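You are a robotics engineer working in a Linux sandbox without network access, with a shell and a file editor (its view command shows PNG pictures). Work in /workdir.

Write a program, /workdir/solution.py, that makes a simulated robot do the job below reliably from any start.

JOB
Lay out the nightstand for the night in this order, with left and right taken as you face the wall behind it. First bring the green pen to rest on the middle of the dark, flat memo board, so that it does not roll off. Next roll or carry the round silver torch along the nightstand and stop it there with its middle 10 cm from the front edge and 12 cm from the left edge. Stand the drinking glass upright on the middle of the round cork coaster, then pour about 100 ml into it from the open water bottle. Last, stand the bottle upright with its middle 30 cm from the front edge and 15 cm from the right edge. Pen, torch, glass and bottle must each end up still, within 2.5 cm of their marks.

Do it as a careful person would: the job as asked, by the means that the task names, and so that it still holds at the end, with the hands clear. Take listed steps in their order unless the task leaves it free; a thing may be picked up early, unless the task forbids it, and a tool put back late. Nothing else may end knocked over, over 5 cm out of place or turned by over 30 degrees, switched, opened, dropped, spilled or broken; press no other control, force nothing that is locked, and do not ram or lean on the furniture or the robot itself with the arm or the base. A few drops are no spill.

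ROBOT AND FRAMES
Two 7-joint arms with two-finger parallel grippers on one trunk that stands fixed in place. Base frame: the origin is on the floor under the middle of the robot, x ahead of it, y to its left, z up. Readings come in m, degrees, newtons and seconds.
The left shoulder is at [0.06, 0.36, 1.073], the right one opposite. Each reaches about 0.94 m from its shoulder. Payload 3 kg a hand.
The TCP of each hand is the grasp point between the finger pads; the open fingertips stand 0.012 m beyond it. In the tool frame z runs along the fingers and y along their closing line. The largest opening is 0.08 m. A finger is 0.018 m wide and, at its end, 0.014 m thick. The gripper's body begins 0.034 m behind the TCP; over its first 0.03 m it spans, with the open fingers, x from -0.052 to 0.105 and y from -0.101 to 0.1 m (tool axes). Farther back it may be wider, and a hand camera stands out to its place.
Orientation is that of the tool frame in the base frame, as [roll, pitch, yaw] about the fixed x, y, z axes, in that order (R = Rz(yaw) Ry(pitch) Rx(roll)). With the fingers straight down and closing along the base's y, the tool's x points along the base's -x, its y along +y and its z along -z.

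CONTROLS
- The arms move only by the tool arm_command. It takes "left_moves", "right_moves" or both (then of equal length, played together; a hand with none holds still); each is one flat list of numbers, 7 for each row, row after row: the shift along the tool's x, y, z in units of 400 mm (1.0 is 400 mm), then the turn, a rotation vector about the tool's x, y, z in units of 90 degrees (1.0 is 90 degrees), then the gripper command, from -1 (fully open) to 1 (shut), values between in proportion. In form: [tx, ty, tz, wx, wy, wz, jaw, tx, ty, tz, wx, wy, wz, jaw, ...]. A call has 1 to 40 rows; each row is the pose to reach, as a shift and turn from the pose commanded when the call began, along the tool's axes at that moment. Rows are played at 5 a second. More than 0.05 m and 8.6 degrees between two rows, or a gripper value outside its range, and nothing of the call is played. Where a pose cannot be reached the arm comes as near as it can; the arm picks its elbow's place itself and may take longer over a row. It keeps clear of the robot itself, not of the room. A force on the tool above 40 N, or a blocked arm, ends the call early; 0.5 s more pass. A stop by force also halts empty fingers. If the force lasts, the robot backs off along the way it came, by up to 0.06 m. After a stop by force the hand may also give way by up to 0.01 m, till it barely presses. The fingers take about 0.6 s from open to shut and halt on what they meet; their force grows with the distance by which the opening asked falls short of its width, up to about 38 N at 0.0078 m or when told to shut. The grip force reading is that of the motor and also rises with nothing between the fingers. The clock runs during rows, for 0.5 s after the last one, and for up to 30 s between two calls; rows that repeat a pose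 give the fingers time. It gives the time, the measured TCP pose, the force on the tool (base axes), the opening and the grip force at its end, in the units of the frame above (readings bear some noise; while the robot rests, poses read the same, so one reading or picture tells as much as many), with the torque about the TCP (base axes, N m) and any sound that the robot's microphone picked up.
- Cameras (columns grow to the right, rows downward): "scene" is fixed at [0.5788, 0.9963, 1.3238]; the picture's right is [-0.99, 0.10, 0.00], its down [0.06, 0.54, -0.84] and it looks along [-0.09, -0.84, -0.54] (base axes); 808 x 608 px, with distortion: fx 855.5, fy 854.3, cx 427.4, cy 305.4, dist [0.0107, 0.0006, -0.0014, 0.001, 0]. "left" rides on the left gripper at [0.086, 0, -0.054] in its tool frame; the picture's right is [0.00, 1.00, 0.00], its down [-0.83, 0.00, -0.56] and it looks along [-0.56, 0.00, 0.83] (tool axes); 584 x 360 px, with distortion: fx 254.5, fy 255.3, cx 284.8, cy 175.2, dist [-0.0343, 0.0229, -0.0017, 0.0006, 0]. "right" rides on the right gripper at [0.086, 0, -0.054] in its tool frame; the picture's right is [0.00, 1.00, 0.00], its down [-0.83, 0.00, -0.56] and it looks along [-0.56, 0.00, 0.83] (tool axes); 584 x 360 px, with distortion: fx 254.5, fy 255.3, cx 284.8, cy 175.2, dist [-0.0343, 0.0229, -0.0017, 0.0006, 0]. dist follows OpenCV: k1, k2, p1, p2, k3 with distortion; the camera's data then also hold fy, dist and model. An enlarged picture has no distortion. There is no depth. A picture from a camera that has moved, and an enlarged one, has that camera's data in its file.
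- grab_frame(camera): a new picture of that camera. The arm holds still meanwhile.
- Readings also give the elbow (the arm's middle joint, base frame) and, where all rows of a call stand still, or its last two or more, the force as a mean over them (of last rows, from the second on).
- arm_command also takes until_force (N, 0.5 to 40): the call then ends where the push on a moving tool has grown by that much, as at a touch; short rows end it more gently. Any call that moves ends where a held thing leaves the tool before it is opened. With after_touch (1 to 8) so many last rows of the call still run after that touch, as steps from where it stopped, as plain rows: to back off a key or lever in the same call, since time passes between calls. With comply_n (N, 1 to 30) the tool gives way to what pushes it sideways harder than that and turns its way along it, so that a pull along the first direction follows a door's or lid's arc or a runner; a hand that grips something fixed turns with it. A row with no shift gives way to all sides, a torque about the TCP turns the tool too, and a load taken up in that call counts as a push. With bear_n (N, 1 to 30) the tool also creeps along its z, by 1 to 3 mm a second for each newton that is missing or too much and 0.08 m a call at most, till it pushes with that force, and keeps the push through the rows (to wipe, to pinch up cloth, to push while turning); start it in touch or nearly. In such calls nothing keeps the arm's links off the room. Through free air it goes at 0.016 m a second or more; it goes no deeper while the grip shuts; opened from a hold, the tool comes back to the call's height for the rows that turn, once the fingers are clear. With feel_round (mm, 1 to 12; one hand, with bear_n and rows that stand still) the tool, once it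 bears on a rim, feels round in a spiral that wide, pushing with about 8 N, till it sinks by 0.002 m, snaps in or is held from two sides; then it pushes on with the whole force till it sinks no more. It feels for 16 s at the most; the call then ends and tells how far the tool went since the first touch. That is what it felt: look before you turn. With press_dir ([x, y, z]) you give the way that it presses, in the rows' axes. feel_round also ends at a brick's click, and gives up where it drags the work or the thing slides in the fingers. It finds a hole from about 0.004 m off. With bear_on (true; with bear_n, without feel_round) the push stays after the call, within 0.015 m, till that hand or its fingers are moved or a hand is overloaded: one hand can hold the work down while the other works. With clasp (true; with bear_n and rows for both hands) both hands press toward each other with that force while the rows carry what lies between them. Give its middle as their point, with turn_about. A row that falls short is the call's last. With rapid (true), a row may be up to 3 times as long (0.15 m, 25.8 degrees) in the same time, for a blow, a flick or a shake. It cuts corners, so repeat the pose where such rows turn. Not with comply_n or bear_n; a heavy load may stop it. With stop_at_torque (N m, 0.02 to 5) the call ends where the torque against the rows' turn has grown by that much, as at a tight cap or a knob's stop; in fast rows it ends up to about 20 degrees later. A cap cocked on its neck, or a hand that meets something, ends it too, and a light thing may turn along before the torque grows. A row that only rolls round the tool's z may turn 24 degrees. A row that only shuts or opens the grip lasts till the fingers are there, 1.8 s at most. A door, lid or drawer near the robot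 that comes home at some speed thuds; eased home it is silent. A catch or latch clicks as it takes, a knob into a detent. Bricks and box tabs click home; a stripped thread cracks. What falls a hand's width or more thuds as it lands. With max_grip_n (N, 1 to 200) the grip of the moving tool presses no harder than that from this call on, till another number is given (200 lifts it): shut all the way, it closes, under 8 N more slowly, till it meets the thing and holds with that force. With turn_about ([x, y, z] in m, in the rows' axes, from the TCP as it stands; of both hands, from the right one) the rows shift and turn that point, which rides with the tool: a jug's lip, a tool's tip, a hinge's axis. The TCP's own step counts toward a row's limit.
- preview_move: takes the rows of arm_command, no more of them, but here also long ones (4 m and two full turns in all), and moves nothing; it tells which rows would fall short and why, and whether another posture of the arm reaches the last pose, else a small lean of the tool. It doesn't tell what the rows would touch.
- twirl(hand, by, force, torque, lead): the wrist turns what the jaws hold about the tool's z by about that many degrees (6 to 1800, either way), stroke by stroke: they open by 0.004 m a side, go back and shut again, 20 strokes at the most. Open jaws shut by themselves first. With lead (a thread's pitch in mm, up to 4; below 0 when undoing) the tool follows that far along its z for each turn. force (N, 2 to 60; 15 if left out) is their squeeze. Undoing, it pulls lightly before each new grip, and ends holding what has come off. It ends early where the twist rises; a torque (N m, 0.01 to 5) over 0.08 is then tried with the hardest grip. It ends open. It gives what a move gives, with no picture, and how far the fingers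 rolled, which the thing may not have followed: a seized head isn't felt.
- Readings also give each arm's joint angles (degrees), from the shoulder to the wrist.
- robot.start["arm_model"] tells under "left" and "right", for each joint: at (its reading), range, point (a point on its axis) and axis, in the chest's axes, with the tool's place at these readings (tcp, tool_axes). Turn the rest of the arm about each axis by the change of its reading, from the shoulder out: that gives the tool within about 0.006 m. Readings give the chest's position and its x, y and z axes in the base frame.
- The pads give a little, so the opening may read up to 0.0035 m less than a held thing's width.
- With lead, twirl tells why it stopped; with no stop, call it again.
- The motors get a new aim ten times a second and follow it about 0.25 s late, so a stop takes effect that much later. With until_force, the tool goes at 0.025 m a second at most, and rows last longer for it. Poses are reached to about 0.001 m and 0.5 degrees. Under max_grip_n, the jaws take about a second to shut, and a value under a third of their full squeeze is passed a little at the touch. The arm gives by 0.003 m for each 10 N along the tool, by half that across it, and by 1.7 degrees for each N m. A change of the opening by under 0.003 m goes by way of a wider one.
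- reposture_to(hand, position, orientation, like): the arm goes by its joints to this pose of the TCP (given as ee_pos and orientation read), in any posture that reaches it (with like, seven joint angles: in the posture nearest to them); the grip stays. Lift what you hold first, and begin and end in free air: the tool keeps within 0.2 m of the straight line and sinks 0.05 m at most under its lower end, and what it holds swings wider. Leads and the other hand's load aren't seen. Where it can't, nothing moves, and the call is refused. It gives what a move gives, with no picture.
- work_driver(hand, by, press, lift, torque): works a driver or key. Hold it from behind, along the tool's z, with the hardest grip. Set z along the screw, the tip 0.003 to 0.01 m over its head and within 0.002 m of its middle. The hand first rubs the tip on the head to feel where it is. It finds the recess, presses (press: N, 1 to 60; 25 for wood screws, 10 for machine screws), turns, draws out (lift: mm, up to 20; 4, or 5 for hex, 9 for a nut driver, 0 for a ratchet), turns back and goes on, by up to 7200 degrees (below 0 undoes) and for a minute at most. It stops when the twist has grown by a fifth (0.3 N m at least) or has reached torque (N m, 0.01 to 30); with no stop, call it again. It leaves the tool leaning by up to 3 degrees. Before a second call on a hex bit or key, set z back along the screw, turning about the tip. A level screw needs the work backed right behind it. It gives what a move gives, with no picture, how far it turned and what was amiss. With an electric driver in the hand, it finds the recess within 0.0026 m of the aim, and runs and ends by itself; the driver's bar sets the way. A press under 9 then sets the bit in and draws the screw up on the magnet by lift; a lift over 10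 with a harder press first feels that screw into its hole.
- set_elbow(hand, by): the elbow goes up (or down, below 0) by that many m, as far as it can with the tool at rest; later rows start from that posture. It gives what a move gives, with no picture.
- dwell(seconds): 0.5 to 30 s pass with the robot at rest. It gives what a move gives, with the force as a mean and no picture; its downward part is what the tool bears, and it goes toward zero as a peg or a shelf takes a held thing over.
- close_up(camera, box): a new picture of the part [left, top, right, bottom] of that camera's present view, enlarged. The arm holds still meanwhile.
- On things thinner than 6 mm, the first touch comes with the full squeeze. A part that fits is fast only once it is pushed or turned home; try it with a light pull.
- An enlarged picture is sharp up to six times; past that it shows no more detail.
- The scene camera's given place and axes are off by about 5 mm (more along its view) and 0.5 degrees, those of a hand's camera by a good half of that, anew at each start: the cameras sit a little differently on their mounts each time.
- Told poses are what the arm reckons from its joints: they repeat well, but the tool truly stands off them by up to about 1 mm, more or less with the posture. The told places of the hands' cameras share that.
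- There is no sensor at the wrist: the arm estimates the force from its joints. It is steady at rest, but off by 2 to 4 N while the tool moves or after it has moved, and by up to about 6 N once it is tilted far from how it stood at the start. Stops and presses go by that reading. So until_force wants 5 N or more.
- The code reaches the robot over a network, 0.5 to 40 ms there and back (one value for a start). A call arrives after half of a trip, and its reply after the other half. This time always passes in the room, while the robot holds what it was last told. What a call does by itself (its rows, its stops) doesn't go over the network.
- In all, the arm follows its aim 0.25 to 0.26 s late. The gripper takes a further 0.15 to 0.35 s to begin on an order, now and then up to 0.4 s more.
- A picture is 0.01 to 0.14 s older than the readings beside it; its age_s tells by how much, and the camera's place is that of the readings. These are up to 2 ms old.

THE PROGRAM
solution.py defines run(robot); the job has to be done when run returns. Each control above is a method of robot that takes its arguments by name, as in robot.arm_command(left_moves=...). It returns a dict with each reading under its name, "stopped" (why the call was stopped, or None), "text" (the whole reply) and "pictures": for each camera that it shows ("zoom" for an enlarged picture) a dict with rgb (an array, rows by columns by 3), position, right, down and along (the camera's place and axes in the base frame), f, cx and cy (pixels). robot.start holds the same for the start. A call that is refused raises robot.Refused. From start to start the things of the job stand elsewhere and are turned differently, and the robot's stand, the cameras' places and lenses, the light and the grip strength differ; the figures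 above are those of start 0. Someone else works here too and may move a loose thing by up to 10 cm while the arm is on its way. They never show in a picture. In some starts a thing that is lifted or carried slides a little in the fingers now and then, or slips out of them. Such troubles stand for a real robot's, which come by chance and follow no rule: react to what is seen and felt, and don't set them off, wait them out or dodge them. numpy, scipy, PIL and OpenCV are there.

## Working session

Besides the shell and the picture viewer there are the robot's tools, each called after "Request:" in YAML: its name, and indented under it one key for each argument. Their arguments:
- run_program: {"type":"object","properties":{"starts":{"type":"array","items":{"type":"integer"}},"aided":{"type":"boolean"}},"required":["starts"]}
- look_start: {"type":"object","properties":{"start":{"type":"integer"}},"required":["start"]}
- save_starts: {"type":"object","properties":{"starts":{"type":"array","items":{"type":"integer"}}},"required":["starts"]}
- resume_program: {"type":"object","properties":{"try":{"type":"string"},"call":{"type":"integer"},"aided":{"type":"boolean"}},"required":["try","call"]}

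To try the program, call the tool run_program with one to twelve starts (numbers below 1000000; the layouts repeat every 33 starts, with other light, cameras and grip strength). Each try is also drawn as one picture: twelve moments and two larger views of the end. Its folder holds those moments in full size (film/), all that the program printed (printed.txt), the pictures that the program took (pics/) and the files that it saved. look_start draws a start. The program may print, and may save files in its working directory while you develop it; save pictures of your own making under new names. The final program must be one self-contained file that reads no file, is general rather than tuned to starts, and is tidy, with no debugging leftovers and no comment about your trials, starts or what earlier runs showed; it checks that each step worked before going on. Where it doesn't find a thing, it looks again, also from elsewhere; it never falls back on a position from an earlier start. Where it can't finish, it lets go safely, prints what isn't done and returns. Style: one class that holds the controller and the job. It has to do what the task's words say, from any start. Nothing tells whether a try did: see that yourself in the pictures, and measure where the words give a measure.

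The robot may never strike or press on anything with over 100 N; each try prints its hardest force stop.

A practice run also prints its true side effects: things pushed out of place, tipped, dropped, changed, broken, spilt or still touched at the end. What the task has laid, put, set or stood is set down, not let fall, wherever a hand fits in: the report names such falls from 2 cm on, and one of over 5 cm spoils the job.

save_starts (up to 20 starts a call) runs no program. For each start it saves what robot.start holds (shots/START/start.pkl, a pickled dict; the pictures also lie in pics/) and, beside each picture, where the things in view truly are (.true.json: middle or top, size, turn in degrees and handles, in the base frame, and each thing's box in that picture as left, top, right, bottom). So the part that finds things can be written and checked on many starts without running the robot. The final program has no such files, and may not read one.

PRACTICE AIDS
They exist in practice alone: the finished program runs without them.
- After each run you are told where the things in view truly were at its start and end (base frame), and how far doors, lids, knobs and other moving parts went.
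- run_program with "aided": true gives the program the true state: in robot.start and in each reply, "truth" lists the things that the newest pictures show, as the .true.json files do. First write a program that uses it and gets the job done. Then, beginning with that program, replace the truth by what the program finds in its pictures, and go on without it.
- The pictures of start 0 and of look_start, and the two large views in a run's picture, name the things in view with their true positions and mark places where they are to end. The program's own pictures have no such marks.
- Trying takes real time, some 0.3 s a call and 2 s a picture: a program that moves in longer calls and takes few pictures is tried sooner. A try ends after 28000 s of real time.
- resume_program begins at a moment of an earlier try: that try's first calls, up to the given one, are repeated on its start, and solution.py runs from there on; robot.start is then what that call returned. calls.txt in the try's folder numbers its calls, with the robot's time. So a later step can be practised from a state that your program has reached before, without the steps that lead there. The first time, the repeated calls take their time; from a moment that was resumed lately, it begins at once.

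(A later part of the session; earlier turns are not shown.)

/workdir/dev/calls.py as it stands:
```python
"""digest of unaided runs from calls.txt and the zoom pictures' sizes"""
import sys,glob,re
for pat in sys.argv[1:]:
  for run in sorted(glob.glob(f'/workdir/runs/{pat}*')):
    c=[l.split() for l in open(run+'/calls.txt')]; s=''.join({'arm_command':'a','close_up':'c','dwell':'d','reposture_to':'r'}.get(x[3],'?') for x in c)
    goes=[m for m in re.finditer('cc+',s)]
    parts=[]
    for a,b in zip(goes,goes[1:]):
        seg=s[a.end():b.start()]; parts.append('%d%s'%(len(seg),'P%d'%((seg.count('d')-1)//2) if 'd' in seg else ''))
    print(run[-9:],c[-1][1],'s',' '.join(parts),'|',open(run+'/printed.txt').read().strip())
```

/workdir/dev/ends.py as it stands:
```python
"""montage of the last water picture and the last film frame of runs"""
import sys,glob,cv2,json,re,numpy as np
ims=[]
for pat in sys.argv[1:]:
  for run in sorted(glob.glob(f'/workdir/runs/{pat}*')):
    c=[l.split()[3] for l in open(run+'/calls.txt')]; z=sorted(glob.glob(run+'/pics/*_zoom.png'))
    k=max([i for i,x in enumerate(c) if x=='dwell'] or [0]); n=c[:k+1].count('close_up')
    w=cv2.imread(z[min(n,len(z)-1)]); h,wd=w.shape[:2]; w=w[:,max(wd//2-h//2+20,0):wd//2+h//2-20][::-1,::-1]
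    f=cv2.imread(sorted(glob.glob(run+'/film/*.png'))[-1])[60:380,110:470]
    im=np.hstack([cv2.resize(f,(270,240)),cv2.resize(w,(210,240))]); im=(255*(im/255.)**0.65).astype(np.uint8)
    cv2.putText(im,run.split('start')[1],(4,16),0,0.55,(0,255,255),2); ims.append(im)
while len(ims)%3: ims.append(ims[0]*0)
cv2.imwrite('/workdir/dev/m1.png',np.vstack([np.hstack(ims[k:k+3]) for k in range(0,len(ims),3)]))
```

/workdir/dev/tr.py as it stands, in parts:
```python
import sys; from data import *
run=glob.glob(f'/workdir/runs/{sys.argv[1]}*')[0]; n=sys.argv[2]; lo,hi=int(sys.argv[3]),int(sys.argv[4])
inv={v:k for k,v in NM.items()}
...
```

Request:
run_program:
  starts: [49996,49999,50002,50005,50008,50011,50014,50017,50020,50023,50026]

```text
start 49996: the program ran to its end; ended at 217 s after 120 calls; force stops 0; side effects: none; picture: runs/024_start49996/film.png
truly, at the start (base frame, m): pen middle [0.524, 0.089, 0.555], turned -90.0 degrees; memo board middle [0.54, -0.15, 0.554], turned 0.0 degrees; torch middle [0.445, -0.006, 0.572], turned -90.0 degrees; nightstand top top [0.59, 0.027, 0.55], turned -90.0 degrees; tumbler middle [0.68, -0.09, 0.596], turned -90.0 degrees; coaster middle [0.595, 0.027, 0.553], turned 178.0 degrees; water bottle middle [0.767, -0.03, 0.637], turned -87.0 degrees; do-not-disturb switch middle [0.792, 0.196, 0.823], turned to -3.5 degrees (shut -4.0, open 4.0); make-up-room switch middle [0.792, 0.162, 0.823], turned to -3.5 degrees (shut -4.0, open 4.0); left lamp switch middle [0.792, 0.11, 0.823], turned to -3.5 degrees (shut -4.0, open 4.0); right lamp switch middle [0.792, 0.076, 0.823], turned to -3.5 degrees (shut -4.0, open 4.0); telephone redial key middle [0.606, 0.161, 0.581], slid to -0.0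 (shut 0.0, open 0.002); telephone handset middle [0.681, 0.211, 0.602], turned -90.0 degrees; telephone key star middle [0.628, 0.164, 0.583], slid to -0.0 (shut 0.0, open 0.002); telephone key 0 middle [0.628, 0.146, 0.583], slid to -0.0 (shut 0.0, open 0.002); telephone key 7 middle [0.646, 0.164, 0.585], slid to -0.0 (shut 0.0, open 0.002)
truly, at the end (base frame, m): pen middle [0.537, -0.151, 0.562], turned -104.0 degrees; memo board middle [0.54, -0.15, 0.554], turned 0.0 degrees; torch middle [0.488, 0.183, 0.572], turned -60.0 degrees; nightstand top top [0.59, 0.027, 0.55], turned -90.0 degrees; tumbler middle [0.592, 0.03, 0.602], turned -107.0 degrees; coaster middle [0.595, 0.027, 0.553], turned 178.0 degrees; water bottle middle [0.689, -0.1, 0.637], turned -115.0 degrees; do-not-disturb switch middle [0.792, 0.196, 0.823], turned to -3.5 degrees (shut -4.0, open 4.0); make-up-room switch middle [0.792, 0.162, 0.823], turned to -3.5 degrees (shut -4.0, open 4.0); left lamp switch middle [0.792, 0.11, 0.823], turned to -3.5 degrees (shut -4.0, open 4.0); right lamp switch middle [0.792, 0.076, 0.823], turned to -3.5 degrees (shut -4.0, open 4.0); tote bag middle [0.486, -0.588, 0.724]; master switch middle [0.792, 0.007, 0.823], turned to 3.5 degrees (shut -4.0, open 4.0); left pillow middle [0.684, 0.608, 0.721]
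truly, parts that move: do-not-disturb switch turns from -4 (shut) to 4 (open) degrees: -3.5 at the start, -3.5 to -3.5 on the way, -3.5 at the end; make-up-room switch turns from -4 (shut) to 4 (open) degrees: -3.5 at the start, -3.5 to -3.5 on the way, -3.5 at the end; left lamp switch turns from -4 (shut) to 4 (open) degrees: -3.5 at the start, -3.5 to -3.5 on the way, -3.5 at the end; right lamp switch turns from -4 (shut) to 4 (open) degrees: -3.5 at the start, -3.5 to -3.5 on the way, -3.5 at the end; telephone redial key slides from 0 (shut) to 2 (open) mm: -0 at the start, -0 to -0 on the way, -0 at the end; telephone key star slides from 0 (shut) to 2 (open) mm: -0 at the start, -0 to -0 on the way, -0 at the end; telephone key 0 slides from 0 (shut) to 2 (open) mm: -0 at the start, -0 to -0 on the way, -0 at the end; telephone key 7 slides from 0 (shut) to 2 (open) mm: -0 at the start, -0 to -0 on the way, -0 at the end
Done; the glass holds about 96 ml.

start 49999: the program ran to its end; ended at 252 s after 142 calls; force stops 0; side effects: none; picture: runs/024_start49999/film.png
truly, at the start (base frame, m): pen middle [0.561, 0.13, 0.555], turned -90.0 degrees; memo board middle [0.59, -0.1, 0.554], turned 0.0 degrees; torch middle [0.489, -0.081, 0.572], turned -90.0 degrees; nightstand top top [0.64, 0.077, 0.55], turned -90.0 degrees; tumbler middle [0.714, -0.068, 0.596], turned -68.0 degrees; coaster middle [0.673, 0.063, 0.553], turned 168.0 degrees; water bottle middle [0.794, 0.03, 0.637], turned 81.0 degrees; do-not-disturb switch middle [0.842, 0.246, 0.823], turned to -3.5 degrees (shut -4.0, open 4.0); make-up-room switch middle [0.842, 0.212, 0.823], turned to -3.5 degrees (shut -4.0, open 4.0); left lamp switch middle [0.842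, 0.16, 0.823], turned to -3.5 degrees (shut -4.0, open 4.0); right lamp switch middle [0.842, 0.126, 0.823], turned to -3.5 degrees (shut -4.0, open 4.0); master switch middle [0.842, 0.057, 0.823], turned to 3.5 degrees (shut -4.0, open 4.0); telephone redial key middle [0.656, 0.211, 0.581], slid to -0.0 (shut 0.0, open 0.002); telephone handset middle [0.731, 0.261, 0.602], turned -90.0 degrees; telephone key star middle [0.678, 0.214, 0.583], slid to -0.0 (shut 0.0, open 0.002); telephone key 0 middle [0.678, 0.196, 0.583], slid to -0.0 (shut 0.0, open 0.002)
truly, at the end (base frame, m): pen middle [0.588, -0.101, 0.562], turned -121.0 degrees; memo board middle [0.59, -0.1, 0.554], turned 0.0 degrees; torch middle [0.54, 0.231, 0.572], turned -61.0 degrees; nightstand top top [0.64, 0.077, 0.55], turned -90.0 degrees; tumbler middle [0.671, 0.066, 0.602], turned -51.0 degrees; coaster middle [0.673, 0.063, 0.553], turned 168.0 degrees; water bottle middle [0.739, -0.05, 0.637], turned 51.0 degrees; do-not-disturb switch middle [0.842, 0.246, 0.823], turned to -3.5 degrees (shut -4.0, open 4.0); make-up-room switch middle [0.842, 0.212, 0.823], turned to -3.5 degrees (shut -4.0, open 4.0); left lamp switch middle [0.842, 0.16, 0.823], turned to -3.5 degrees (shut -4.0, open 4.0); right lamp switch middle [0.842, 0.126, 0.823], turned to -3.5 degrees (shut -4.0, open 4.0); tote bag middle [0.536, -0.538, 0.724]; master switch middle [0.842, 0.057, 0.823], turned to 3.5 degrees (shut -4.0, open 4.0); left pillow middle [0.734, 0.658, 0.721]
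truly, parts that move: do-not-disturb switch turns from -4 (shut) to 4 (open) degrees: -3.5 at the start, -3.5 to -3.5 on the way, -3.5 at the end; make-up-room switch turns from -4 (shut) to 4 (open) degrees: -3.5 at the start, -3.5 to -3.5 on the way, -3.5 at the end; left lamp switch turns from -4 (shut) to 4 (open) degrees: -3.5 at the start, -3.5 to -3.5 on the way, -3.5 at the end; right lamp switch turns from -4 (shut) to 4 (open) degrees: -3.5 at the start, -3.5 to -3.5 on the way, -3.5 at the end; master switch turns from -4 (shut) to 4 (open) degrees: 3.5 at the start, 3.5 to 3.5 on the way, 3.5 at the end; telephone redial key slides from 0 (shut) to 2 (open) mm: -0 at the start, -0 to -0 on the way, -0 at the end; telephone key star slides from 0 (shut) to 2 (open) mm: -0 at the start, -0 to -0 on the way, -0 at the end; telephone key 0 slides from 0 (shut) to 2 (open) mm: -0 at the start, -0 to -0 on the way, -0 at the end
Done; the glass holds about 100 ml.

start 50002: the program ran to its end; ended at 224 s after 123 calls; force stops 0; side effects: none; picture: runs/024_start50002/film.png
truly, at the start (base frame, m): pen middle [0.479, 0.247, 0.555], turned -90.0 degrees; memo board middle [0.54, -0.1, 0.554], turned 0.0 degrees; torch middle [0.444, -0.081, 0.572], turned -90.0 degrees; nightstand top top [0.59, 0.076, 0.55], turned -90.0 degrees; tumbler middle [0.756, -0.026, 0.596], turned -173.0 degrees; coaster middle [0.59, 0.06, 0.553], turned -90.0 degrees; water bottle middle [0.744, 0.072, 0.637], turned -111.0 degrees; do-not-disturb switch middle [0.792, 0.246, 0.823], turned to -3.5 degrees (shut -4.0, open 4.0); make-up-room switch middle [0.792, 0.212, 0.823], turned to -3.5 degrees (shut -4.0, open 4.0); left lamp switch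 middle [0.792, 0.16, 0.823], turned to -3.5 degrees (shut -4.0, open 4.0); right lamp switch middle [0.792, 0.126, 0.823], turned to -3.5 degrees (shut -4.0, open 4.0); master switch middle [0.792, 0.057, 0.823], turned to 3.5 degrees (shut -4.0, open 4.0); telephone handset middle [0.682, 0.261, 0.602], turned -90.0 degrees; tote bag middle [0.485, -0.538, 0.724]; telephone redial key middle [0.606, 0.211, 0.581], slid to -0.0 (shut 0.0, open 0.002); telephone key star middle [0.628, 0.214, 0.583], slid to -0.0 (shut 0.0, open 0.002)
truly, at the end (base frame, m): pen middle [0.539, -0.099, 0.562], turned -105.0 degrees; memo board middle [0.54, -0.1, 0.554], turned 0.0 degrees; torch middle [0.488, 0.232, 0.572], turned -61.0 degrees; nightstand top top [0.59, 0.076, 0.55], turned -90.0 degrees; tumbler middle [0.592, 0.062, 0.602], turned 175.0 degrees; coaster middle [0.59, 0.06, 0.553], turned -90.0 degrees; water bottle middle [0.691, -0.05, 0.637], turned -111.0 degrees; do-not-disturb switch middle [0.792, 0.246, 0.823], turned to -3.5 degrees (shut -4.0, open 4.0); make-up-room switch middle [0.792, 0.212, 0.823], turned to -3.5 degrees (shut -4.0, open 4.0); left lamp switch middle [0.792, 0.16, 0.823], turned to -3.5 degrees (shut -4.0, open 4.0); tote bag middle [0.485, -0.538, 0.724]; right lamp switch middle [0.792, 0.126, 0.823], turned to -3.5 degrees (shut -4.0, open 4.0); master switch middle [0.792, 0.057, 0.823], turned to 3.5 degrees (shut -4.0, open 4.0); left pillow middle [0.684, 0.658, 0.721]
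truly, parts that move: do-not-disturb switch turns from -4 (shut) to 4 (open) degrees: -3.5 at the start, -3.5 to -3.5 on the way, -3.5 at the end; make-up-room switch turns from -4 (shut) to 4 (open) degrees: -3.5 at the start, -3.5 to -3.5 on the way, -3.5 at the end; left lamp switch turns from -4 (shut) to 4 (open) degrees: -3.5 at the start, -3.5 to -3.5 on the way, -3.5 at the end; right lamp switch turns from -4 (shut) to 4 (open) degrees: -3.5 at the start, -3.5 to -3.5 on the way, -3.5 at the end; master switch turns from -4 (shut) to 4 (open) degrees: 3.5 at the start, 3.5 to 3.5 on the way, 3.5 at the end; telephone redial key slides from 0 (shut) to 2 (open) mm: -0 at the start, -0 to -0 on the way, -0 at the end; telephone key star slides from 0 (shut) to 2 (open) mm: -0 at the start, -0 to -0 on the way, -0 at the end; telephone speaker key slides from 0 (shut) to 2 (open) mm: -0 at the start, -0 to -0 on the way, -0 at the end
Done; the glass holds about 102 ml.

start 50005: the program ran to its end; ended at 238 s after 133 calls; force stops 0; side effects: none; picture: runs/024_start50005/film.png
truly, at the start (base frame, m): pen middle [0.482, 0.16, 0.555], turned -90.0 degrees; memo board middle [0.54, -0.2, 0.554], turned 0.0 degrees; torch middle [0.438, -0.124, 0.572], turned -90.0 degrees; nightstand top top [0.59, -0.024, 0.55], turned -90.0 degrees; tumbler middle [0.681, -0.164, 0.596], turned 83.0 degrees; coaster middle [0.59, -0.04, 0.553], turned -90.0 degrees; water bottle middle [0.747, -0.037, 0.637], turned -33.0 degrees; do-not-disturb switch middle [0.792, 0.146, 0.823], turned to -3.5 degrees (shut -4.0, open 4.0); make-up-room switch middle [0.792, 0.112, 0.823], turned to -3.5 degrees (shut -4.0, open 4.0); left lamp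 switch middle [0.792, 0.06, 0.823], turned to -3.5 degrees (shut -4.0, open 4.0); right lamp switch middle [0.792, 0.026, 0.823], turned to -3.5 degrees (shut -4.0, open 4.0); master switch middle [0.792, -0.043, 0.823], turned to 3.5 degrees (shut -4.0, open 4.0); telephone handset middle [0.681, 0.161, 0.602], turned -90.0 degrees; telephone key 1 middle [0.681, 0.114, 0.589], slid to -0.0 (shut 0.0, open 0.002); telephone key 4 middle [0.663, 0.114, 0.587], slid to -0.0 (shut 0.0, open 0.002); front desk key middle [0.703, 0.116, 0.592], slid to -0.0 (shut 0.0, open 0.002)
truly, at the end (base frame, m): pen middle [0.539, -0.201, 0.562], turned -105.0 degrees; memo board middle [0.54, -0.2, 0.554], turned 0.0 degrees; torch middle [0.49, 0.131, 0.572], turned -60.0 degrees; nightstand top top [0.59, -0.024, 0.55], turned -90.0 degrees; tumbler middle [0.588, -0.041, 0.602], turned 100.0 degrees; coaster middle [0.59, -0.04, 0.553], turned -90.0 degrees; water bottle middle [0.69, -0.15, 0.637], turned -33.0 degrees; do-not-disturb switch middle [0.792, 0.146, 0.823], turned to -3.5 degrees (shut -4.0, open 4.0); make-up-room switch middle [0.792, 0.112, 0.823], turned to -3.5 degrees (shut -4.0, open 4.0); left lamp switch middle [0.792, 0.06, 0.823], turned to -3.5 degrees (shut -4.0, open 4.0); tote bag middle [0.485, -0.638, 0.724]; right lamp switch middle [0.792, 0.026, 0.823], turned to -3.5 degrees (shut -4.0, open 4.0); master switch middle [0.792, -0.043, 0.823], turned to 3.5 degrees (shut -4.0, open 4.0); left pillow middle [0.684, 0.558, 0.721]
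truly, parts that move: do-not-disturb switch turns from -4 (shut) to 4 (open) degrees: -3.5 at the start, -3.5 to -3.5 on the way, -3.5 at the end; make-up-room switch turns from -4 (shut) to 4 (open) degrees: -3.5 at the start, -3.5 to -3.5 on the way, -3.5 at the end; left lamp switch turns from -4 (shut) to 4 (open) degrees: -3.5 at the start, -3.5 to -3.5 on the way, -3.5 at the end; right lamp switch turns from -4 (shut) to 4 (open) degrees: -3.5 at the start, -3.5 to -3.5 on the way, -3.5 at the end; master switch turns from -4 (shut) to 4 (open) degrees: 3.5 at the start, 3.5 to 3.5 on the way, 3.5 at the end; telephone key 1 slides from 0 (shut) to 2 (open) mm: -0 at the start, -0 to -0 on the way, -0 at the end; telephone key 4 slides from 0 (shut) to 2 (open) mm: -0 at the start, -0 to -0 on the way, -0 at the end; front desk key slides from 0 (shut) to 2 (open) mm: -0 at the start, -0 to -0 on the way, -0 at the end
Done; the glass holds about 98 ml.

start 50008: the program ran to its end; ended at 304 s after 169 calls; force stops 0; side effects: none; picture: runs/024_start50008/film.png
truly, at the start (base frame, m): pen middle [0.523, 0.151, 0.555], turned -90.0 degrees; memo board middle [0.59, -0.15, 0.554], turned 0.0 degrees; torch middle [0.483, -0.176, 0.572], turned -90.0 degrees; nightstand top top [0.64, 0.027, 0.55], turned -90.0 degrees; tumbler middle [0.77, -0.066, 0.596], turned 0.0 degrees; coaster middle [0.64, 0.01, 0.553], turned -90.0 degrees; water bottle middle [0.803, 0.026, 0.637], turned 108.0 degrees; tote bag middle [0.536, -0.588, 0.724]; near pillow middle [0.763, -0.543, 0.695]; do-not-disturb switch middle [0.842, 0.196, 0.823], turned to -3.5 degrees (shut -4.0, open 4.0); make-up-room switch middle [0.842, 0.162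, 0.823], turned to -3.5 degrees (shut -4.0, open 4.0); left lamp switch middle [0.842, 0.11, 0.823], turned to -3.5 degrees (shut -4.0, open 4.0); right lamp switch middle [0.842, 0.076, 0.823], turned to -3.5 degrees (shut -4.0, open 4.0); master switch middle [0.842, 0.007, 0.823], turned to 3.5 degrees (shut -4.0, open 4.0); telephone redial key middle [0.656, 0.161, 0.581], slid to -0.0 (shut 0.0, open 0.002); telephone speaker key middle [0.656, 0.124, 0.581], slid to -0.0 (shut 0.0, open 0.002)
truly, at the end (base frame, m): pen middle [0.585, -0.15, 0.562], turned -90.0 degrees; memo board middle [0.59, -0.15, 0.554], turned 0.0 degrees; torch middle [0.537, 0.182, 0.572], turned -60.0 degrees; nightstand top top [0.64, 0.027, 0.55], turned -90.0 degrees; tumbler middle [0.638, 0.013, 0.602], turned -15.0 degrees; coaster middle [0.64, 0.01, 0.553], turned -90.0 degrees; water bottle middle [0.741, -0.101, 0.637], turned 153.0 degrees; do-not-disturb switch middle [0.842, 0.196, 0.823], turned to -3.5 degrees (shut -4.0, open 4.0); make-up-room switch middle [0.842, 0.162, 0.823], turned to -3.5 degrees (shut -4.0, open 4.0); left lamp switch middle [0.842, 0.11, 0.823], turned to -3.5 degrees (shut -4.0, open 4.0); right lamp switch middle [0.842, 0.076, 0.823], turned to -3.5 degrees (shut -4.0, open 4.0); tote bag middle [0.536, -0.588, 0.724]; master switch middle [0.842, 0.007, 0.823], turned to 3.5 degrees (shut -4.0, open 4.0); left pillow middle [0.734, 0.608, 0.721]
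truly, parts that move: do-not-disturb switch turns from -4 (shut) to 4 (open) degrees: -3.5 at the start, -3.5 to -3.5 on the way, -3.5 at the end; make-up-room switch turns from -4 (shut) to 4 (open) degrees: -3.5 at the start, -3.5 to -3.5 on the way, -3.5 at the end; left lamp switch turns from -4 (shut) to 4 (open) degrees: -3.5 at the start, -3.5 to -3.5 on the way, -3.5 at the end; right lamp switch turns from -4 (shut) to 4 (open) degrees: -3.5 at the start, -3.5 to -3.5 on the way, -3.5 at the end; master switch turns from -4 (shut) to 4 (open) degrees: 3.5 at the start, 3.5 to 3.5 on the way, 3.5 at the end; telephone redial key slides from 0 (shut) to 2 (open) mm: -0 at the start, -0 to -0 on the way, -0 at the end; telephone speaker key slides from 0 (shut) to 2 (open) mm: -0 at the start, -0 to -0 on the way, -0 at the end; telephone key star slides from 0 (shut) to 2 (open) mm: -0 at the start, -0 to -0 on the way, -0 at the end
Done; the glass holds about 104 ml.

start 50011: the program ran to its end; ended at 271 s after 151 calls; force stops 0; side effects: none; picture: runs/024_start50011/film.png
truly, at the start (base frame, m): pen middle [0.463, 0.202, 0.555], turned -90.0 degrees; memo board middle [0.59, -0.15, 0.554], turned 0.0 degrees; torch middle [0.478, -0.185, 0.572], turned -90.0 degrees; nightstand top top [0.64, 0.026, 0.55], turned -90.0 degrees; tumbler middle [0.73, -0.09, 0.596], turned -90.0 degrees; coaster middle [0.64, 0.01, 0.553], turned -90.0 degrees; water bottle middle [0.782, 0.023, 0.637], turned -143.0 degrees; do-not-disturb switch middle [0.842, 0.196, 0.823], turned to -3.5 degrees (shut -4.0, open 4.0); make-up-room switch middle [0.842, 0.162, 0.823], turned to -3.5 degrees (shut -4.0, open 4.0); left lamp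 switch middle [0.842, 0.11, 0.823], turned to -3.5 degrees (shut -4.0, open 4.0); right lamp switch middle [0.842, 0.076, 0.823], turned to -3.5 degrees (shut -4.0, open 4.0); master switch middle [0.842, 0.007, 0.823], turned to 3.5 degrees (shut -4.0, open 4.0); tote bag middle [0.535, -0.588, 0.724]; telephone handset middle [0.732, 0.211, 0.602], turned -90.0 degrees; telephone redial key middle [0.656, 0.161, 0.581], slid to -0.0 (shut 0.0, open 0.002); telephone key star middle [0.678, 0.164, 0.583], slid to -0.0 (shut 0.0, open 0.002)
truly, at the end (base frame, m): pen middle [0.589, -0.15, 0.562], turned -105.0 degrees; memo board middle [0.59, -0.15, 0.554], turned 0.0 degrees; torch middle [0.538, 0.182, 0.572], turned -61.0 degrees; nightstand top top [0.64, 0.026, 0.55], turned -90.0 degrees; tumbler middle [0.641, 0.014, 0.602], turned -102.0 degrees; coaster middle [0.64, 0.009, 0.553], turned -90.0 degrees; water bottle middle [0.742, -0.1, 0.637], turned 176.0 degrees; do-not-disturb switch middle [0.842, 0.196, 0.823], turned to -3.5 degrees (shut -4.0, open 4.0); make-up-room switch middle [0.842, 0.162, 0.823], turned to -3.5 degrees (shut -4.0, open 4.0); left lamp switch middle [0.842, 0.11, 0.823], turned to -3.5 degrees (shut -4.0, open 4.0); right lamp switch middle [0.842, 0.076, 0.823], turned to -3.5 degrees (shut -4.0, open 4.0); tote bag middle [0.535, -0.588, 0.724]; master switch middle [0.842, 0.007, 0.823], turned to 3.5 degrees (shut -4.0, open 4.0); left pillow middle [0.734, 0.608, 0.721]
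truly, parts that move: do-not-disturb switch turns from -4 (shut) to 4 (open) degrees: -3.5 at the start, -3.5 to -3.5 on the way, -3.5 at the end; make-up-room switch turns from -4 (shut) to 4 (open) degrees: -3.5 at the start, -3.5 to -3.5 on the way, -3.5 at the end; left lamp switch turns from -4 (shut) to 4 (open) degrees: -3.5 at the start, -3.5 to -3.5 on the way, -3.5 at the end; right lamp switch turns from -4 (shut) to 4 (open) degrees: -3.5 at the start, -3.5 to -3.5 on the way, -3.5 at the end; master switch turns from -4 (shut) to 4 (open) degrees: 3.5 at the start, 3.5 to 3.5 on the way, 3.5 at the end; telephone redial key slides from 0 (shut) to 2 (open) mm: -0 at the start, -0 to -0 on the way, -0 at the end; telephone key star slides from 0 (shut) to 2 (open) mm: -0 at the start, -0 to -0 on the way, -0 at the end; telephone speaker key slides from 0 (shut) to 2 (open) mm: -0 at the start, -0 to -0 on the way, -0 at the end
Done; the glass holds about 108 ml.

start 50014: the program ran to its end; ended at 250 s after 139 calls; force stops 0; side effects: none; picture: runs/024_start50014/film.png
truly, at the start (base frame, m): pen middle [0.494, 0.191, 0.555], turned -90.0 degrees; memo board middle [0.54, -0.1, 0.554], turned 0.0 degrees; torch middle [0.434, -0.133, 0.572], turned -90.0 degrees; nightstand top top [0.59, 0.076, 0.55], turned -90.0 degrees; tumbler middle [0.647, -0.094, 0.596], turned -90.0 degrees; coaster middle [0.59, 0.06, 0.553], turned -90.0 degrees; water bottle middle [0.688, 0.06, 0.637], turned 3.0 degrees; do-not-disturb switch middle [0.792, 0.246, 0.823], turned to -3.5 degrees (shut -4.0, open 4.0); make-up-room switch middle [0.792, 0.212, 0.823], turned to -3.5 degrees (shut -4.0, open 4.0); left lamp switch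 middle [0.792, 0.16, 0.823], turned to -3.5 degrees (shut -4.0, open 4.0); right lamp switch middle [0.792, 0.126, 0.823], turned to -3.5 degrees (shut -4.0, open 4.0); master switch middle [0.792, 0.057, 0.823], turned to 3.5 degrees (shut -4.0, open 4.0); tote bag middle [0.485, -0.538, 0.724]; lid middle [0.76, -0.12, 0.557], turned -90.0 degrees; telephone handset middle [0.682, 0.261, 0.602], turned -90.0 degrees; near pillow middle [0.713, -0.493, 0.695]
truly, at the end (base frame, m): pen middle [0.538, -0.101, 0.562], turned -135.0 degrees; memo board middle [0.54, -0.1, 0.554], turned 0.0 degrees; torch middle [0.488, 0.232, 0.572], turned -61.0 degrees; nightstand top top [0.59, 0.076, 0.55], turned -90.0 degrees; tumbler middle [0.589, 0.057, 0.602], turned -57.0 degrees; coaster middle [0.59, 0.06, 0.553], turned -90.0 degrees; water bottle middle [0.689, -0.051, 0.637], turned 33.0 degrees; do-not-disturb switch middle [0.792, 0.246, 0.823], turned to -3.5 degrees (shut -4.0, open 4.0); make-up-room switch middle [0.792, 0.212, 0.823], turned to -3.5 degrees (shut -4.0, open 4.0); left lamp switch middle [0.792, 0.16, 0.823], turned to -3.5 degrees (shut -4.0, open 4.0); right lamp switch middle [0.792, 0.126, 0.823], turned to -3.5 degrees (shut -4.0, open 4.0); tote bag middle [0.485, -0.538, 0.724]; master switch middle [0.792, 0.057, 0.823], turned to 3.5 degrees (shut -4.0, open 4.0); left pillow middle [0.684, 0.658, 0.721]
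truly, parts that move: do-not-disturb switch turns from -4 (shut) to 4 (open) degrees: -3.5 at the start, -3.5 to -3.5 on the way, -3.5 at the end; make-up-room switch turns from -4 (shut) to 4 (open) degrees: -3.5 at the start, -3.5 to -3.5 on the way, -3.5 at the end; left lamp switch turns from -4 (shut) to 4 (open) degrees: -3.5 at the start, -3.5 to -3.5 on the way, -3.5 at the end; right lamp switch turns from -4 (shut) to 4 (open) degrees: -3.5 at the start, -3.5 to -3.5 on the way, -3.5 at the end; master switch turns from -4 (shut) to 4 (open) degrees: 3.5 at the start, 3.5 to 3.5 on the way, 3.5 at the end; telephone redial key slides from 0 (shut) to 2 (open) mm: -0 at the start, -0 to -0 on the way, -0 at the end; telephone key star slides from 0 (shut) to 2 (open) mm: -0 at the start, -0 to -0 on the way, -0 at the end; telephone speaker key slides from 0 (shut) to 2 (open) mm: -0 at the start, -0 to -0 on the way, -0 at the end
Done; the glass holds about 97 ml.

start 50017: the program ran to its end; ended at 264 s after 143 calls; force stops 0; side effects: none; picture: runs/024_start50017/film.png
truly, at the start (base frame, m): pen middle [0.538, 0.239, 0.555], turned -90.0 degrees; memo board middle [0.59, -0.15, 0.554], turned 0.0 degrees; torch middle [0.494, 0.063, 0.572], turned -90.0 degrees; nightstand top top [0.64, 0.026, 0.55], turned -90.0 degrees; tumbler middle [0.724, -0.146, 0.596], turned -68.0 degrees; coaster middle [0.64, 0.01, 0.553], turned -90.0 degrees; water bottle middle [0.751, 0.01, 0.637], turned 46.0 degrees; do-not-disturb switch middle [0.842, 0.196, 0.823], turned to -3.5 degrees (shut -4.0, open 4.0); make-up-room switch middle [0.842, 0.162, 0.823], turned to -3.5 degrees (shut -4.0, open 4.0); left lamp switch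 middle [0.842, 0.11, 0.823], turned to -3.5 degrees (shut -4.0, open 4.0); right lamp switch middle [0.842, 0.076, 0.823], turned to -3.5 degrees (shut -4.0, open 4.0); telephone handset middle [0.732, 0.211, 0.602], turned -90.0 degrees; telephone redial key middle [0.656, 0.161, 0.581], slid to -0.0 (shut 0.0, open 0.002); telephone key star middle [0.678, 0.164, 0.583], slid to -0.0 (shut 0.0, open 0.002); telephone key 7 middle [0.696, 0.164, 0.585], slid to -0.0 (shut 0.0, open 0.002); telephone key 0 middle [0.678, 0.145, 0.583], slid to -0.0 (shut 0.0, open 0.002)
truly, at the end (base frame, m): pen middle [0.59, -0.151, 0.563], turned -60.0 degrees; memo board middle [0.59, -0.151, 0.554], turned 0.0 degrees; torch middle [0.54, 0.18, 0.572], turned -61.0 degrees; nightstand top top [0.64, 0.026, 0.55], turned -90.0 degrees; tumbler middle [0.639, 0.008, 0.602], turned -52.0 degrees; coaster middle [0.64, 0.01, 0.553], turned -90.0 degrees; water bottle middle [0.739, -0.1, 0.637], turned 60.0 degrees; do-not-disturb switch middle [0.842, 0.196, 0.823], turned to -3.5 degrees (shut -4.0, open 4.0); make-up-room switch middle [0.842, 0.162, 0.823], turned to -3.5 degrees (shut -4.0, open 4.0); left lamp switch middle [0.842, 0.11, 0.823], turned to -3.5 degrees (shut -4.0, open 4.0); right lamp switch middle [0.842, 0.076, 0.823], turned to -3.5 degrees (shut -4.0, open 4.0); tote bag middle [0.535, -0.588, 0.724]; master switch middle [0.842, 0.007, 0.823], turned to 3.5 degrees (shut -4.0, open 4.0); left pillow middle [0.734, 0.608, 0.721]
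truly, parts that move: do-not-disturb switch turns from -4 (shut) to 4 (open) degrees: -3.5 at the start, -3.5 to -3.5 on the way, -3.5 at the end; make-up-room switch turns from -4 (shut) to 4 (open) degrees: -3.5 at the start, -3.5 to -3.5 on the way, -3.5 at the end; left lamp switch turns from -4 (shut) to 4 (open) degrees: -3.5 at the start, -3.5 to -3.5 on the way, -3.5 at the end; right lamp switch turns from -4 (shut) to 4 (open) degrees: -3.5 at the start, -3.5 to -3.5 on the way, -3.5 at the end; telephone redial key slides from 0 (shut) to 2 (open) mm: -0 at the start, -0 to -0 on the way, -0 at the end; telephone key star slides from 0 (shut) to 2 (open) mm: -0 at the start, -0 to -0 on the way, -0 at the end; telephone key 7 slides from 0 (shut) to 2 (open) mm: -0 at the start, -0 to -0 on the way, -0 at the end; telephone key 0 slides from 0 (shut) to 2 (open) mm: -0 at the start, -0 to -0 on the way, -0 at the end
Done; the glass holds about 105 ml.

start 50020: the program ran to its end; ended at 271 s after 145 calls; force stops 0; side effects: none; picture: runs/024_start50020/film.png
truly, at the start (base frame, m): pen middle [0.425, 0.173, 0.555], turned -90.0 degrees; memo board middle [0.54, -0.15, 0.554], turned 0.0 degrees; torch middle [0.42, -0.153, 0.572], turned -90.0 degrees; nightstand top top [0.59, 0.027, 0.55], turned -90.0 degrees; tumbler middle [0.743, -0.008, 0.596], turned -178.0 degrees; coaster middle [0.444, 0.012, 0.553], turned -95.0 degrees; water bottle middle [0.77, -0.095, 0.637], turned 179.0 degrees; do-not-disturb switch middle [0.792, 0.196, 0.823], turned to -3.5 degrees (shut -4.0, open 4.0); make-up-room switch middle [0.792, 0.162, 0.823], turned to -3.5 degrees (shut -4.0, open 4.0); left lamp switch middle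 [0.792, 0.11, 0.823], turned to -3.5 degrees (shut -4.0, open 4.0); right lamp switch middle [0.792, 0.076, 0.823], turned to -3.5 degrees (shut -4.0, open 4.0); master switch middle [0.792, 0.007, 0.823], turned to 3.5 degrees (shut -4.0, open 4.0); telephone handset middle [0.681, 0.211, 0.602], turned -90.0 degrees; telephone redial key middle [0.606, 0.161, 0.581], slid to -0.0 (shut 0.0, open 0.002); telephone key star middle [0.628, 0.164, 0.583], slid to -0.0 (shut 0.0, open 0.002); telephone key 0 middle [0.628, 0.146, 0.583], slid to -0.0 (shut 0.0, open 0.002)
truly, at the end (base frame, m): pen middle [0.538, -0.15, 0.562], turned -90.0 degrees; memo board middle [0.54, -0.15, 0.554], turned 0.0 degrees; torch middle [0.489, 0.18, 0.572], turned -60.0 degrees; nightstand top top [0.59, 0.027, 0.55], turned -90.0 degrees; tumbler middle [0.458, 0.008, 0.602], turned -166.0 degrees; coaster middle [0.444, 0.012, 0.553], turned -96.0 degrees; water bottle middle [0.687, -0.102, 0.637], turned 179.0 degrees; do-not-disturb switch middle [0.792, 0.196, 0.823], turned to -3.5 degrees (shut -4.0, open 4.0); make-up-room switch middle [0.792, 0.162, 0.823], turned to -3.5 degrees (shut -4.0, open 4.0); left lamp switch middle [0.792, 0.11, 0.823], turned to -3.5 degrees (shut -4.0, open 4.0); tote bag middle [0.486, -0.588, 0.724]; right lamp switch middle [0.792, 0.076, 0.823], turned to -3.5 degrees (shut -4.0, open 4.0); master switch middle [0.792, 0.007, 0.823], turned to 3.5 degrees (shut -4.0, open 4.0); left pillow middle [0.684, 0.608, 0.721]
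truly, parts that move: do-not-disturb switch turns from -4 (shut) to 4 (open) degrees: -3.5 at the start, -3.5 to -3.5 on the way, -3.5 at the end; make-up-room switch turns from -4 (shut) to 4 (open) degrees: -3.5 at the start, -3.5 to -3.5 on the way, -3.5 at the end; left lamp switch turns from -4 (shut) to 4 (open) degrees: -3.5 at the start, -3.5 to -3.5 on the way, -3.5 at the end; right lamp switch turns from -4 (shut) to 4 (open) degrees: -3.5 at the start, -3.5 to -3.5 on the way, -3.5 at the end; master switch turns from -4 (shut) to 4 (open) degrees: 3.5 at the start, 3.5 to 3.5 on the way, 3.5 at the end; telephone redial key slides from 0 (shut) to 2 (open) mm: -0 at the start, -0 to -0 on the way, -0 at the end; telephone key star slides from 0 (shut) to 2 (open) mm: -0 at the start, -0 to -0 on the way, -0 at the end; telephone key 0 slides from 0 (shut) to 2 (open) mm: -0 at the start, -0 to -0 on the way, -0 at the end
Done; the glass holds about 97 ml.

start 50023: the program ran to its end; ended at 257 s after 144 calls; force stops 0; side effects: none; picture: runs/024_start50023/film.png
truly, at the start (base frame, m): pen middle [0.454, 0.033, 0.555], turned -90.0 degrees; memo board middle [0.49, -0.15, 0.554], turned 0.0 degrees; torch middle [0.39, -0.092, 0.572], turned -90.0 degrees; nightstand top top [0.54, 0.027, 0.55], turned -90.0 degrees; tumbler middle [0.709, -0.093, 0.596], turned 1.0 degrees; coaster middle [0.54, 0.01, 0.553], turned -90.0 degrees; water bottle middle [0.687, 0.011, 0.637], turned -81.0 degrees; do-not-disturb switch middle [0.742, 0.196, 0.823], turned to -3.5 degrees (shut -4.0, open 4.0); make-up-room switch middle [0.742, 0.162, 0.823], turned to -3.5 degrees (shut -4.0, open 4.0); left lamp switch middle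 [0.742, 0.11, 0.823], turned to -3.5 degrees (shut -4.0, open 4.0); right lamp switch middle [0.742, 0.076, 0.823], turned to -3.5 degrees (shut -4.0, open 4.0); master switch middle [0.742, 0.007, 0.823], turned to 3.5 degrees (shut -4.0, open 4.0); near pillow middle [0.663, -0.543, 0.695]; lid middle [0.71, -0.17, 0.557], turned -90.0 degrees; telephone handset middle [0.631, 0.211, 0.602], turned -90.0 degrees; front desk key middle [0.653, 0.166, 0.592], slid to -0.0 (shut 0.0, open 0.002)
truly, at the end (base frame, m): pen middle [0.488, -0.15, 0.562], turned -90.0 degrees; memo board middle [0.49, -0.15, 0.554], turned 0.0 degrees; torch middle [0.438, 0.182, 0.572], turned -61.0 degrees; nightstand top top [0.54, 0.027, 0.55], turned -90.0 degrees; tumbler middle [0.542, 0.008, 0.602], turned -56.0 degrees; coaster middle [0.54, 0.01, 0.553], turned -90.0 degrees; water bottle middle [0.638, -0.1, 0.637], turned -67.0 degrees; do-not-disturb switch middle [0.742, 0.196, 0.823], turned to -3.5 degrees (shut -4.0, open 4.0); make-up-room switch middle [0.742, 0.162, 0.823], turned to -3.5 degrees (shut -4.0, open 4.0); left lamp switch middle [0.742, 0.11, 0.823], turned to -3.5 degrees (shut -4.0, open 4.0); tote bag middle [0.436, -0.588, 0.724]; right lamp switch middle [0.742, 0.076, 0.823], turned to -3.5 degrees (shut -4.0, open 4.0); master switch middle [0.742, 0.007, 0.823], turned to 3.5 degrees (shut -4.0, open 4.0); left pillow middle [0.634, 0.608, 0.721]
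truly, parts that move: do-not-disturb switch turns from -4 (shut) to 4 (open) degrees: -3.5 at the start, -3.5 to -3.5 on the way, -3.5 at the end; make-up-room switch turns from -4 (shut) to 4 (open) degrees: -3.5 at the start, -3.5 to -3.5 on the way, -3.5 at the end; left lamp switch turns from -4 (shut) to 4 (open) degrees: -3.5 at the start, -3.5 to -3.5 on the way, -3.5 at the end; right lamp switch turns from -4 (shut) to 4 (open) degrees: -3.5 at the start, -3.5 to -3.5 on the way, -3.5 at the end; master switch turns from -4 (shut) to 4 (open) degrees: 3.5 at the start, 3.5 to 3.5 on the way, 3.5 at the end; front desk key slides from 0 (shut) to 2 (open) mm: -0 at the start, -0 to -0 on the way, -0 at the end; telephone redial key slides from 0 (shut) to 2 (open) mm: -0 at the start, -0 to -0 on the way, -0 at the end; telephone speaker key slides from 0 (shut) to 2 (open) mm: -0 at the start, -0 to -0 on the way, -0 at the end
Done; the glass holds about 100 ml.

start 50026: the program ran to its end; ended at 280 s after 154 calls; force stops 0; side effects: none; picture: runs/024_start50026/film.png
truly, at the start (base frame, m): pen middle [0.541, 0.233, 0.555], turned -90.0 degrees; memo board middle [0.54, -0.15, 0.554], turned 0.0 degrees; torch middle [0.422, 0.035, 0.572], turned -90.0 degrees; nightstand top top [0.59, 0.026, 0.55], turned -90.0 degrees; tumbler middle [0.654, -0.102, 0.596], turned 91.0 degrees; coaster middle [0.59, 0.01, 0.553], turned -90.0 degrees; water bottle middle [0.748, 0.035, 0.637], turned 158.0 degrees; do-not-disturb switch middle [0.792, 0.196, 0.823], turned to -3.5 degrees (shut -4.0, open 4.0); make-up-room switch middle [0.792, 0.162, 0.823], turned to -3.5 degrees (shut -4.0, open 4.0); left lamp switch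 middle [0.792, 0.11, 0.823], turned to -3.5 degrees (shut -4.0, open 4.0); right lamp switch middle [0.792, 0.076, 0.823], turned to -3.5 degrees (shut -4.0, open 4.0); telephone handset middle [0.682, 0.211, 0.602], turned -90.0 degrees; master switch middle [0.792, 0.007, 0.823], turned to 3.5 degrees (shut -4.0, open 4.0); telephone redial key middle [0.606, 0.161, 0.581], slid to -0.0 (shut 0.0, open 0.002); telephone key star middle [0.628, 0.164, 0.583], slid to -0.0 (shut 0.0, open 0.002); telephone key 7 middle [0.646, 0.164, 0.585], slid to -0.0 (shut 0.0, open 0.002)
truly, at the end (base frame, m): pen middle [0.539, -0.15, 0.563], turned -105.0 degrees; memo board middle [0.54, -0.15, 0.554], turned 0.0 degrees; torch middle [0.49, 0.18, 0.572], turned -60.0 degrees; nightstand top top [0.59, 0.026, 0.55], turned -90.0 degrees; tumbler middle [0.589, 0.013, 0.602], turned 91.0 degrees; coaster middle [0.59, 0.01, 0.553], turned -90.0 degrees; water bottle middle [0.688, -0.1, 0.637], turned 159.0 degrees; do-not-disturb switch middle [0.792, 0.196, 0.823], turned to -3.5 degrees (shut -4.0, open 4.0); make-up-room switch middle [0.792, 0.162, 0.823], turned to -3.5 degrees (shut -4.0, open 4.0); left lamp switch middle [0.792, 0.11, 0.823], turned to -3.5 degrees (shut -4.0, open 4.0); right lamp switch middle [0.792, 0.076, 0.823], turned to -3.5 degrees (shut -4.0, open 4.0); tote bag middle [0.485, -0.588, 0.724]; master switch middle [0.792, 0.007, 0.823], turned to 3.5 degrees (shut -4.0, open 4.0); left pillow middle [0.684, 0.608, 0.721]
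truly, parts that move: do-not-disturb switch turns from -4 (shut) to 4 (open) degrees: -3.5 at the start, -3.5 to -3.5 on the way, -3.5 at the end; make-up-room switch turns from -4 (shut) to 4 (open) degrees: -3.5 at the start, -3.5 to -3.5 on the way, -3.5 at the end; left lamp switch turns from -4 (shut) to 4 (open) degrees: -3.5 at the start, -3.5 to -3.5 on the way, -3.5 at the end; right lamp switch turns from -4 (shut) to 4 (open) degrees: -3.5 at the start, -3.5 to -3.5 on the way, -3.5 at the end; master switch turns from -4 (shut) to 4 (open) degrees: 3.5 at the start, 3.5 to 3.5 on the way, 3.5 at the end; telephone redial key slides from 0 (shut) to 2 (open) mm: -0 at the start, -0 to -0 on the way, -0 at the end; telephone key star slides from 0 (shut) to 2 (open) mm: -0 at the start, -0 to -0 on the way, -0 at the end; telephone key 7 slides from 0 (shut) to 2 (open) mm: -0 at the start, -0 to -0 on the way, -0 at the end
Done; the glass holds about 97 ml.
```

```bash
cd /workdir; python3 dev/calls.py 024; python3 dev/ends.py 024; cat > dev/zooms.py <<'E'
"""montage of a run's zoom pictures by call number range: zooms.py RUN first last"""
import sys,glob,cv2,numpy as np
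run=glob.glob(f'/workdir/runs/{sys.argv[1]}*')[0]; c=[l.split() for l in open(run+'/calls.txt')]; z=sorted(glob.glob(run+'/pics/*_zoom.png')); ims=[]
for f,x in zip(z,[x for x in c if x[3]=='close_up']):
    if int(sys.argv[2])<=int(x[0])<=int(sys.argv[3]):
        im=cv2.resize((255*(cv2.imread(f)/255.)**0.7).astype(np.uint8),(438,270)); cv2.putText(im,f'{x[0]} {x[1]}s',(4,16),0,0.55,(0,255,255),2); ims.append(im)
while len(ims)%3: ims.append(ims[0]*0)
cv2.imwrite('/workdir/dev/m2.png',np.vstack([np.hstack(ims[k:k+3]) for k in range(0,len(ims),3)]))
E
awk '{printf "%s%s ", $1, substr($4,1,1)}' runs/024_start50020/calls.txt
```

```text
tart49996 216.8 s 2 20 18 19 45P4 | Done; the glass holds about 96 ml.
tart49999 252.2 s 3 19 19 19 20 44P4 | Done; the glass holds about 100 ml.
tart50002 224.3 s 2 19 19 20 47P4 | Done; the glass holds about 102 ml.
tart50005 238.0 s 2 9 20 20 18 46P4 | Done; the glass holds about 98 ml.
tart50008 304.4 s 2 21 20 18 18 19 51P5 | Done; the glass holds about 104 ml.
tart50011 271.4 s 3 20 20 20 20 50P5 | Done; the glass holds about 108 ml.
tart50014 250.4 s 2 19 20 19 17 44P4 | Done; the glass holds about 97 ml.
tart50017 264.0 s 2 21 17 18 17 50P5 | Done; the glass holds about 105 ml.
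tart50020 271.2 s 2 20 18 22 18 47P4 | Done; the glass holds about 97 ml.
tart50023 256.8 s 2 20 18 21 21 44P4 | Done; the glass holds about 100 ml.
tart50026 279.5 s 2 14 16 19 17 20 46P4 | Done; the glass holds about 97 ml.
1a 2a 3c 4c 5a 6a 7c 8c 9c 10c 11a 12a 13c 14a 15a 16c 17a 18c 19a 20c 21a 22a 23a 24a 25c 26a 27a 28a 29a 30a 31c 32c 33a 34c 35a 36a 37c 38a 39c 40a 41c 42a 43a 44a 45a 46a 47a 48a 49a 50a 51c 52c 53a 54a 55c 56a 57a 58c 59a 60c 61a 62c 63a 64a 65a 66a 67c 68a 69a 70a 71a 72a 73a 74r 75c 76c 77a 78c 79a 80a 81c 82a 83c 84a 85c 86a 87a 88a 89a 90a 91a 92a 93a 94a 95c 96c 97a 98a 99c 100a 101a 102c 103a 104c 105a 106c 107a 108a 109a 110a 111c 112a 113d 114a 115d 116c 117a 118d 119a 120d 121c 122a 123d 124a 125d 126c 127a 128d 129a 130d 131c 132a 133d 134c 135a 136r 137a 138a 139a 140a 141a 142a 143a 144c 145c 
```

View /workdir/dev/m1.png

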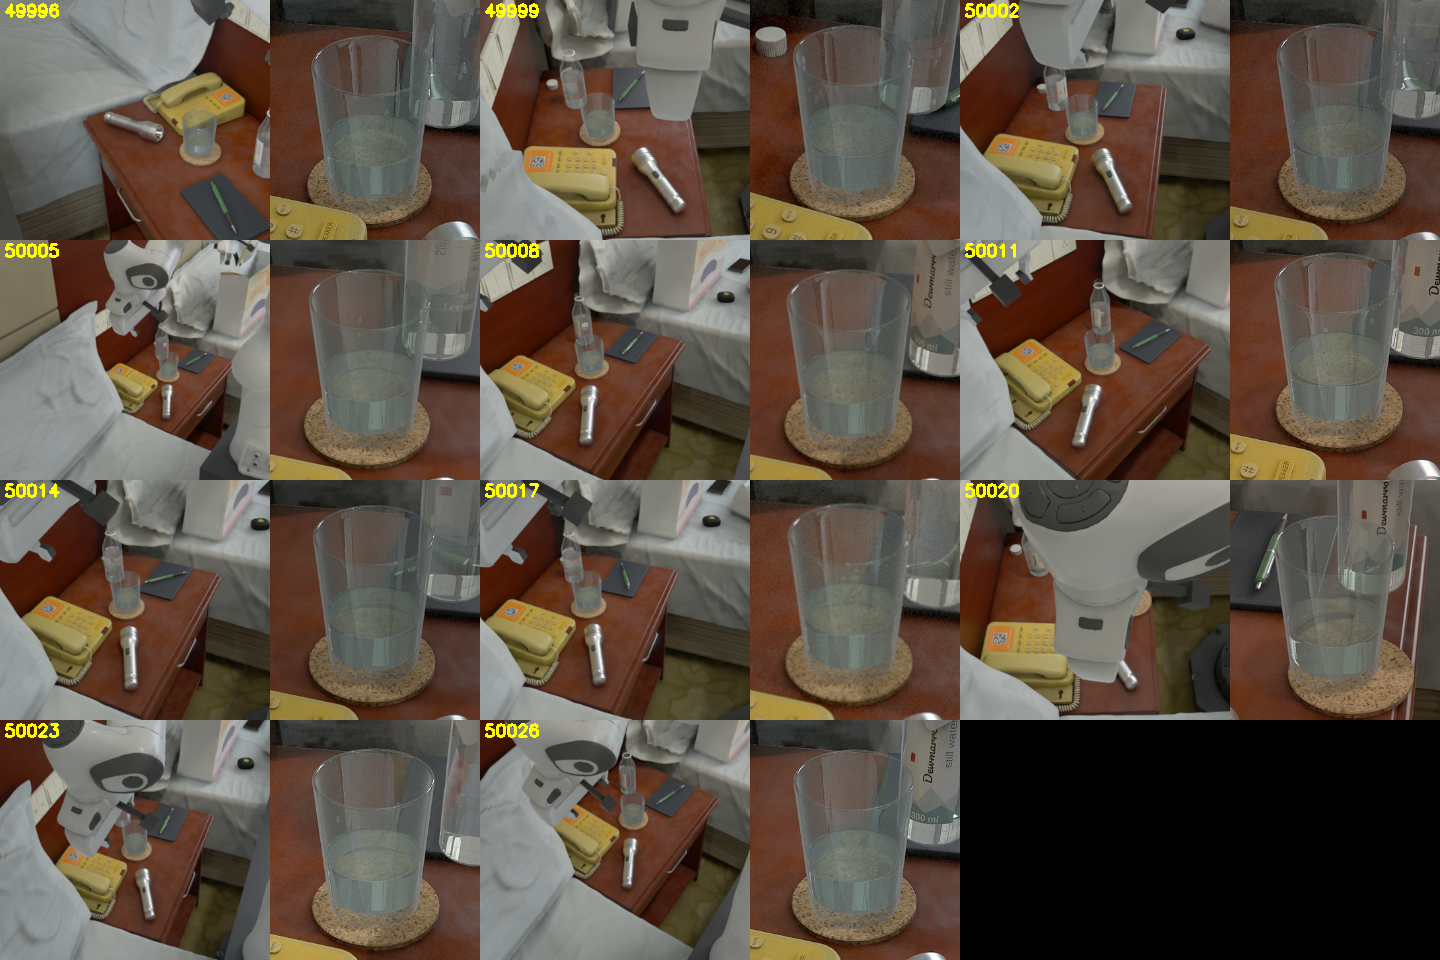

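```bash
cd /workdir; python3 dev/zooms.py 024_start50020 55 76
```

```text
(no output)
```

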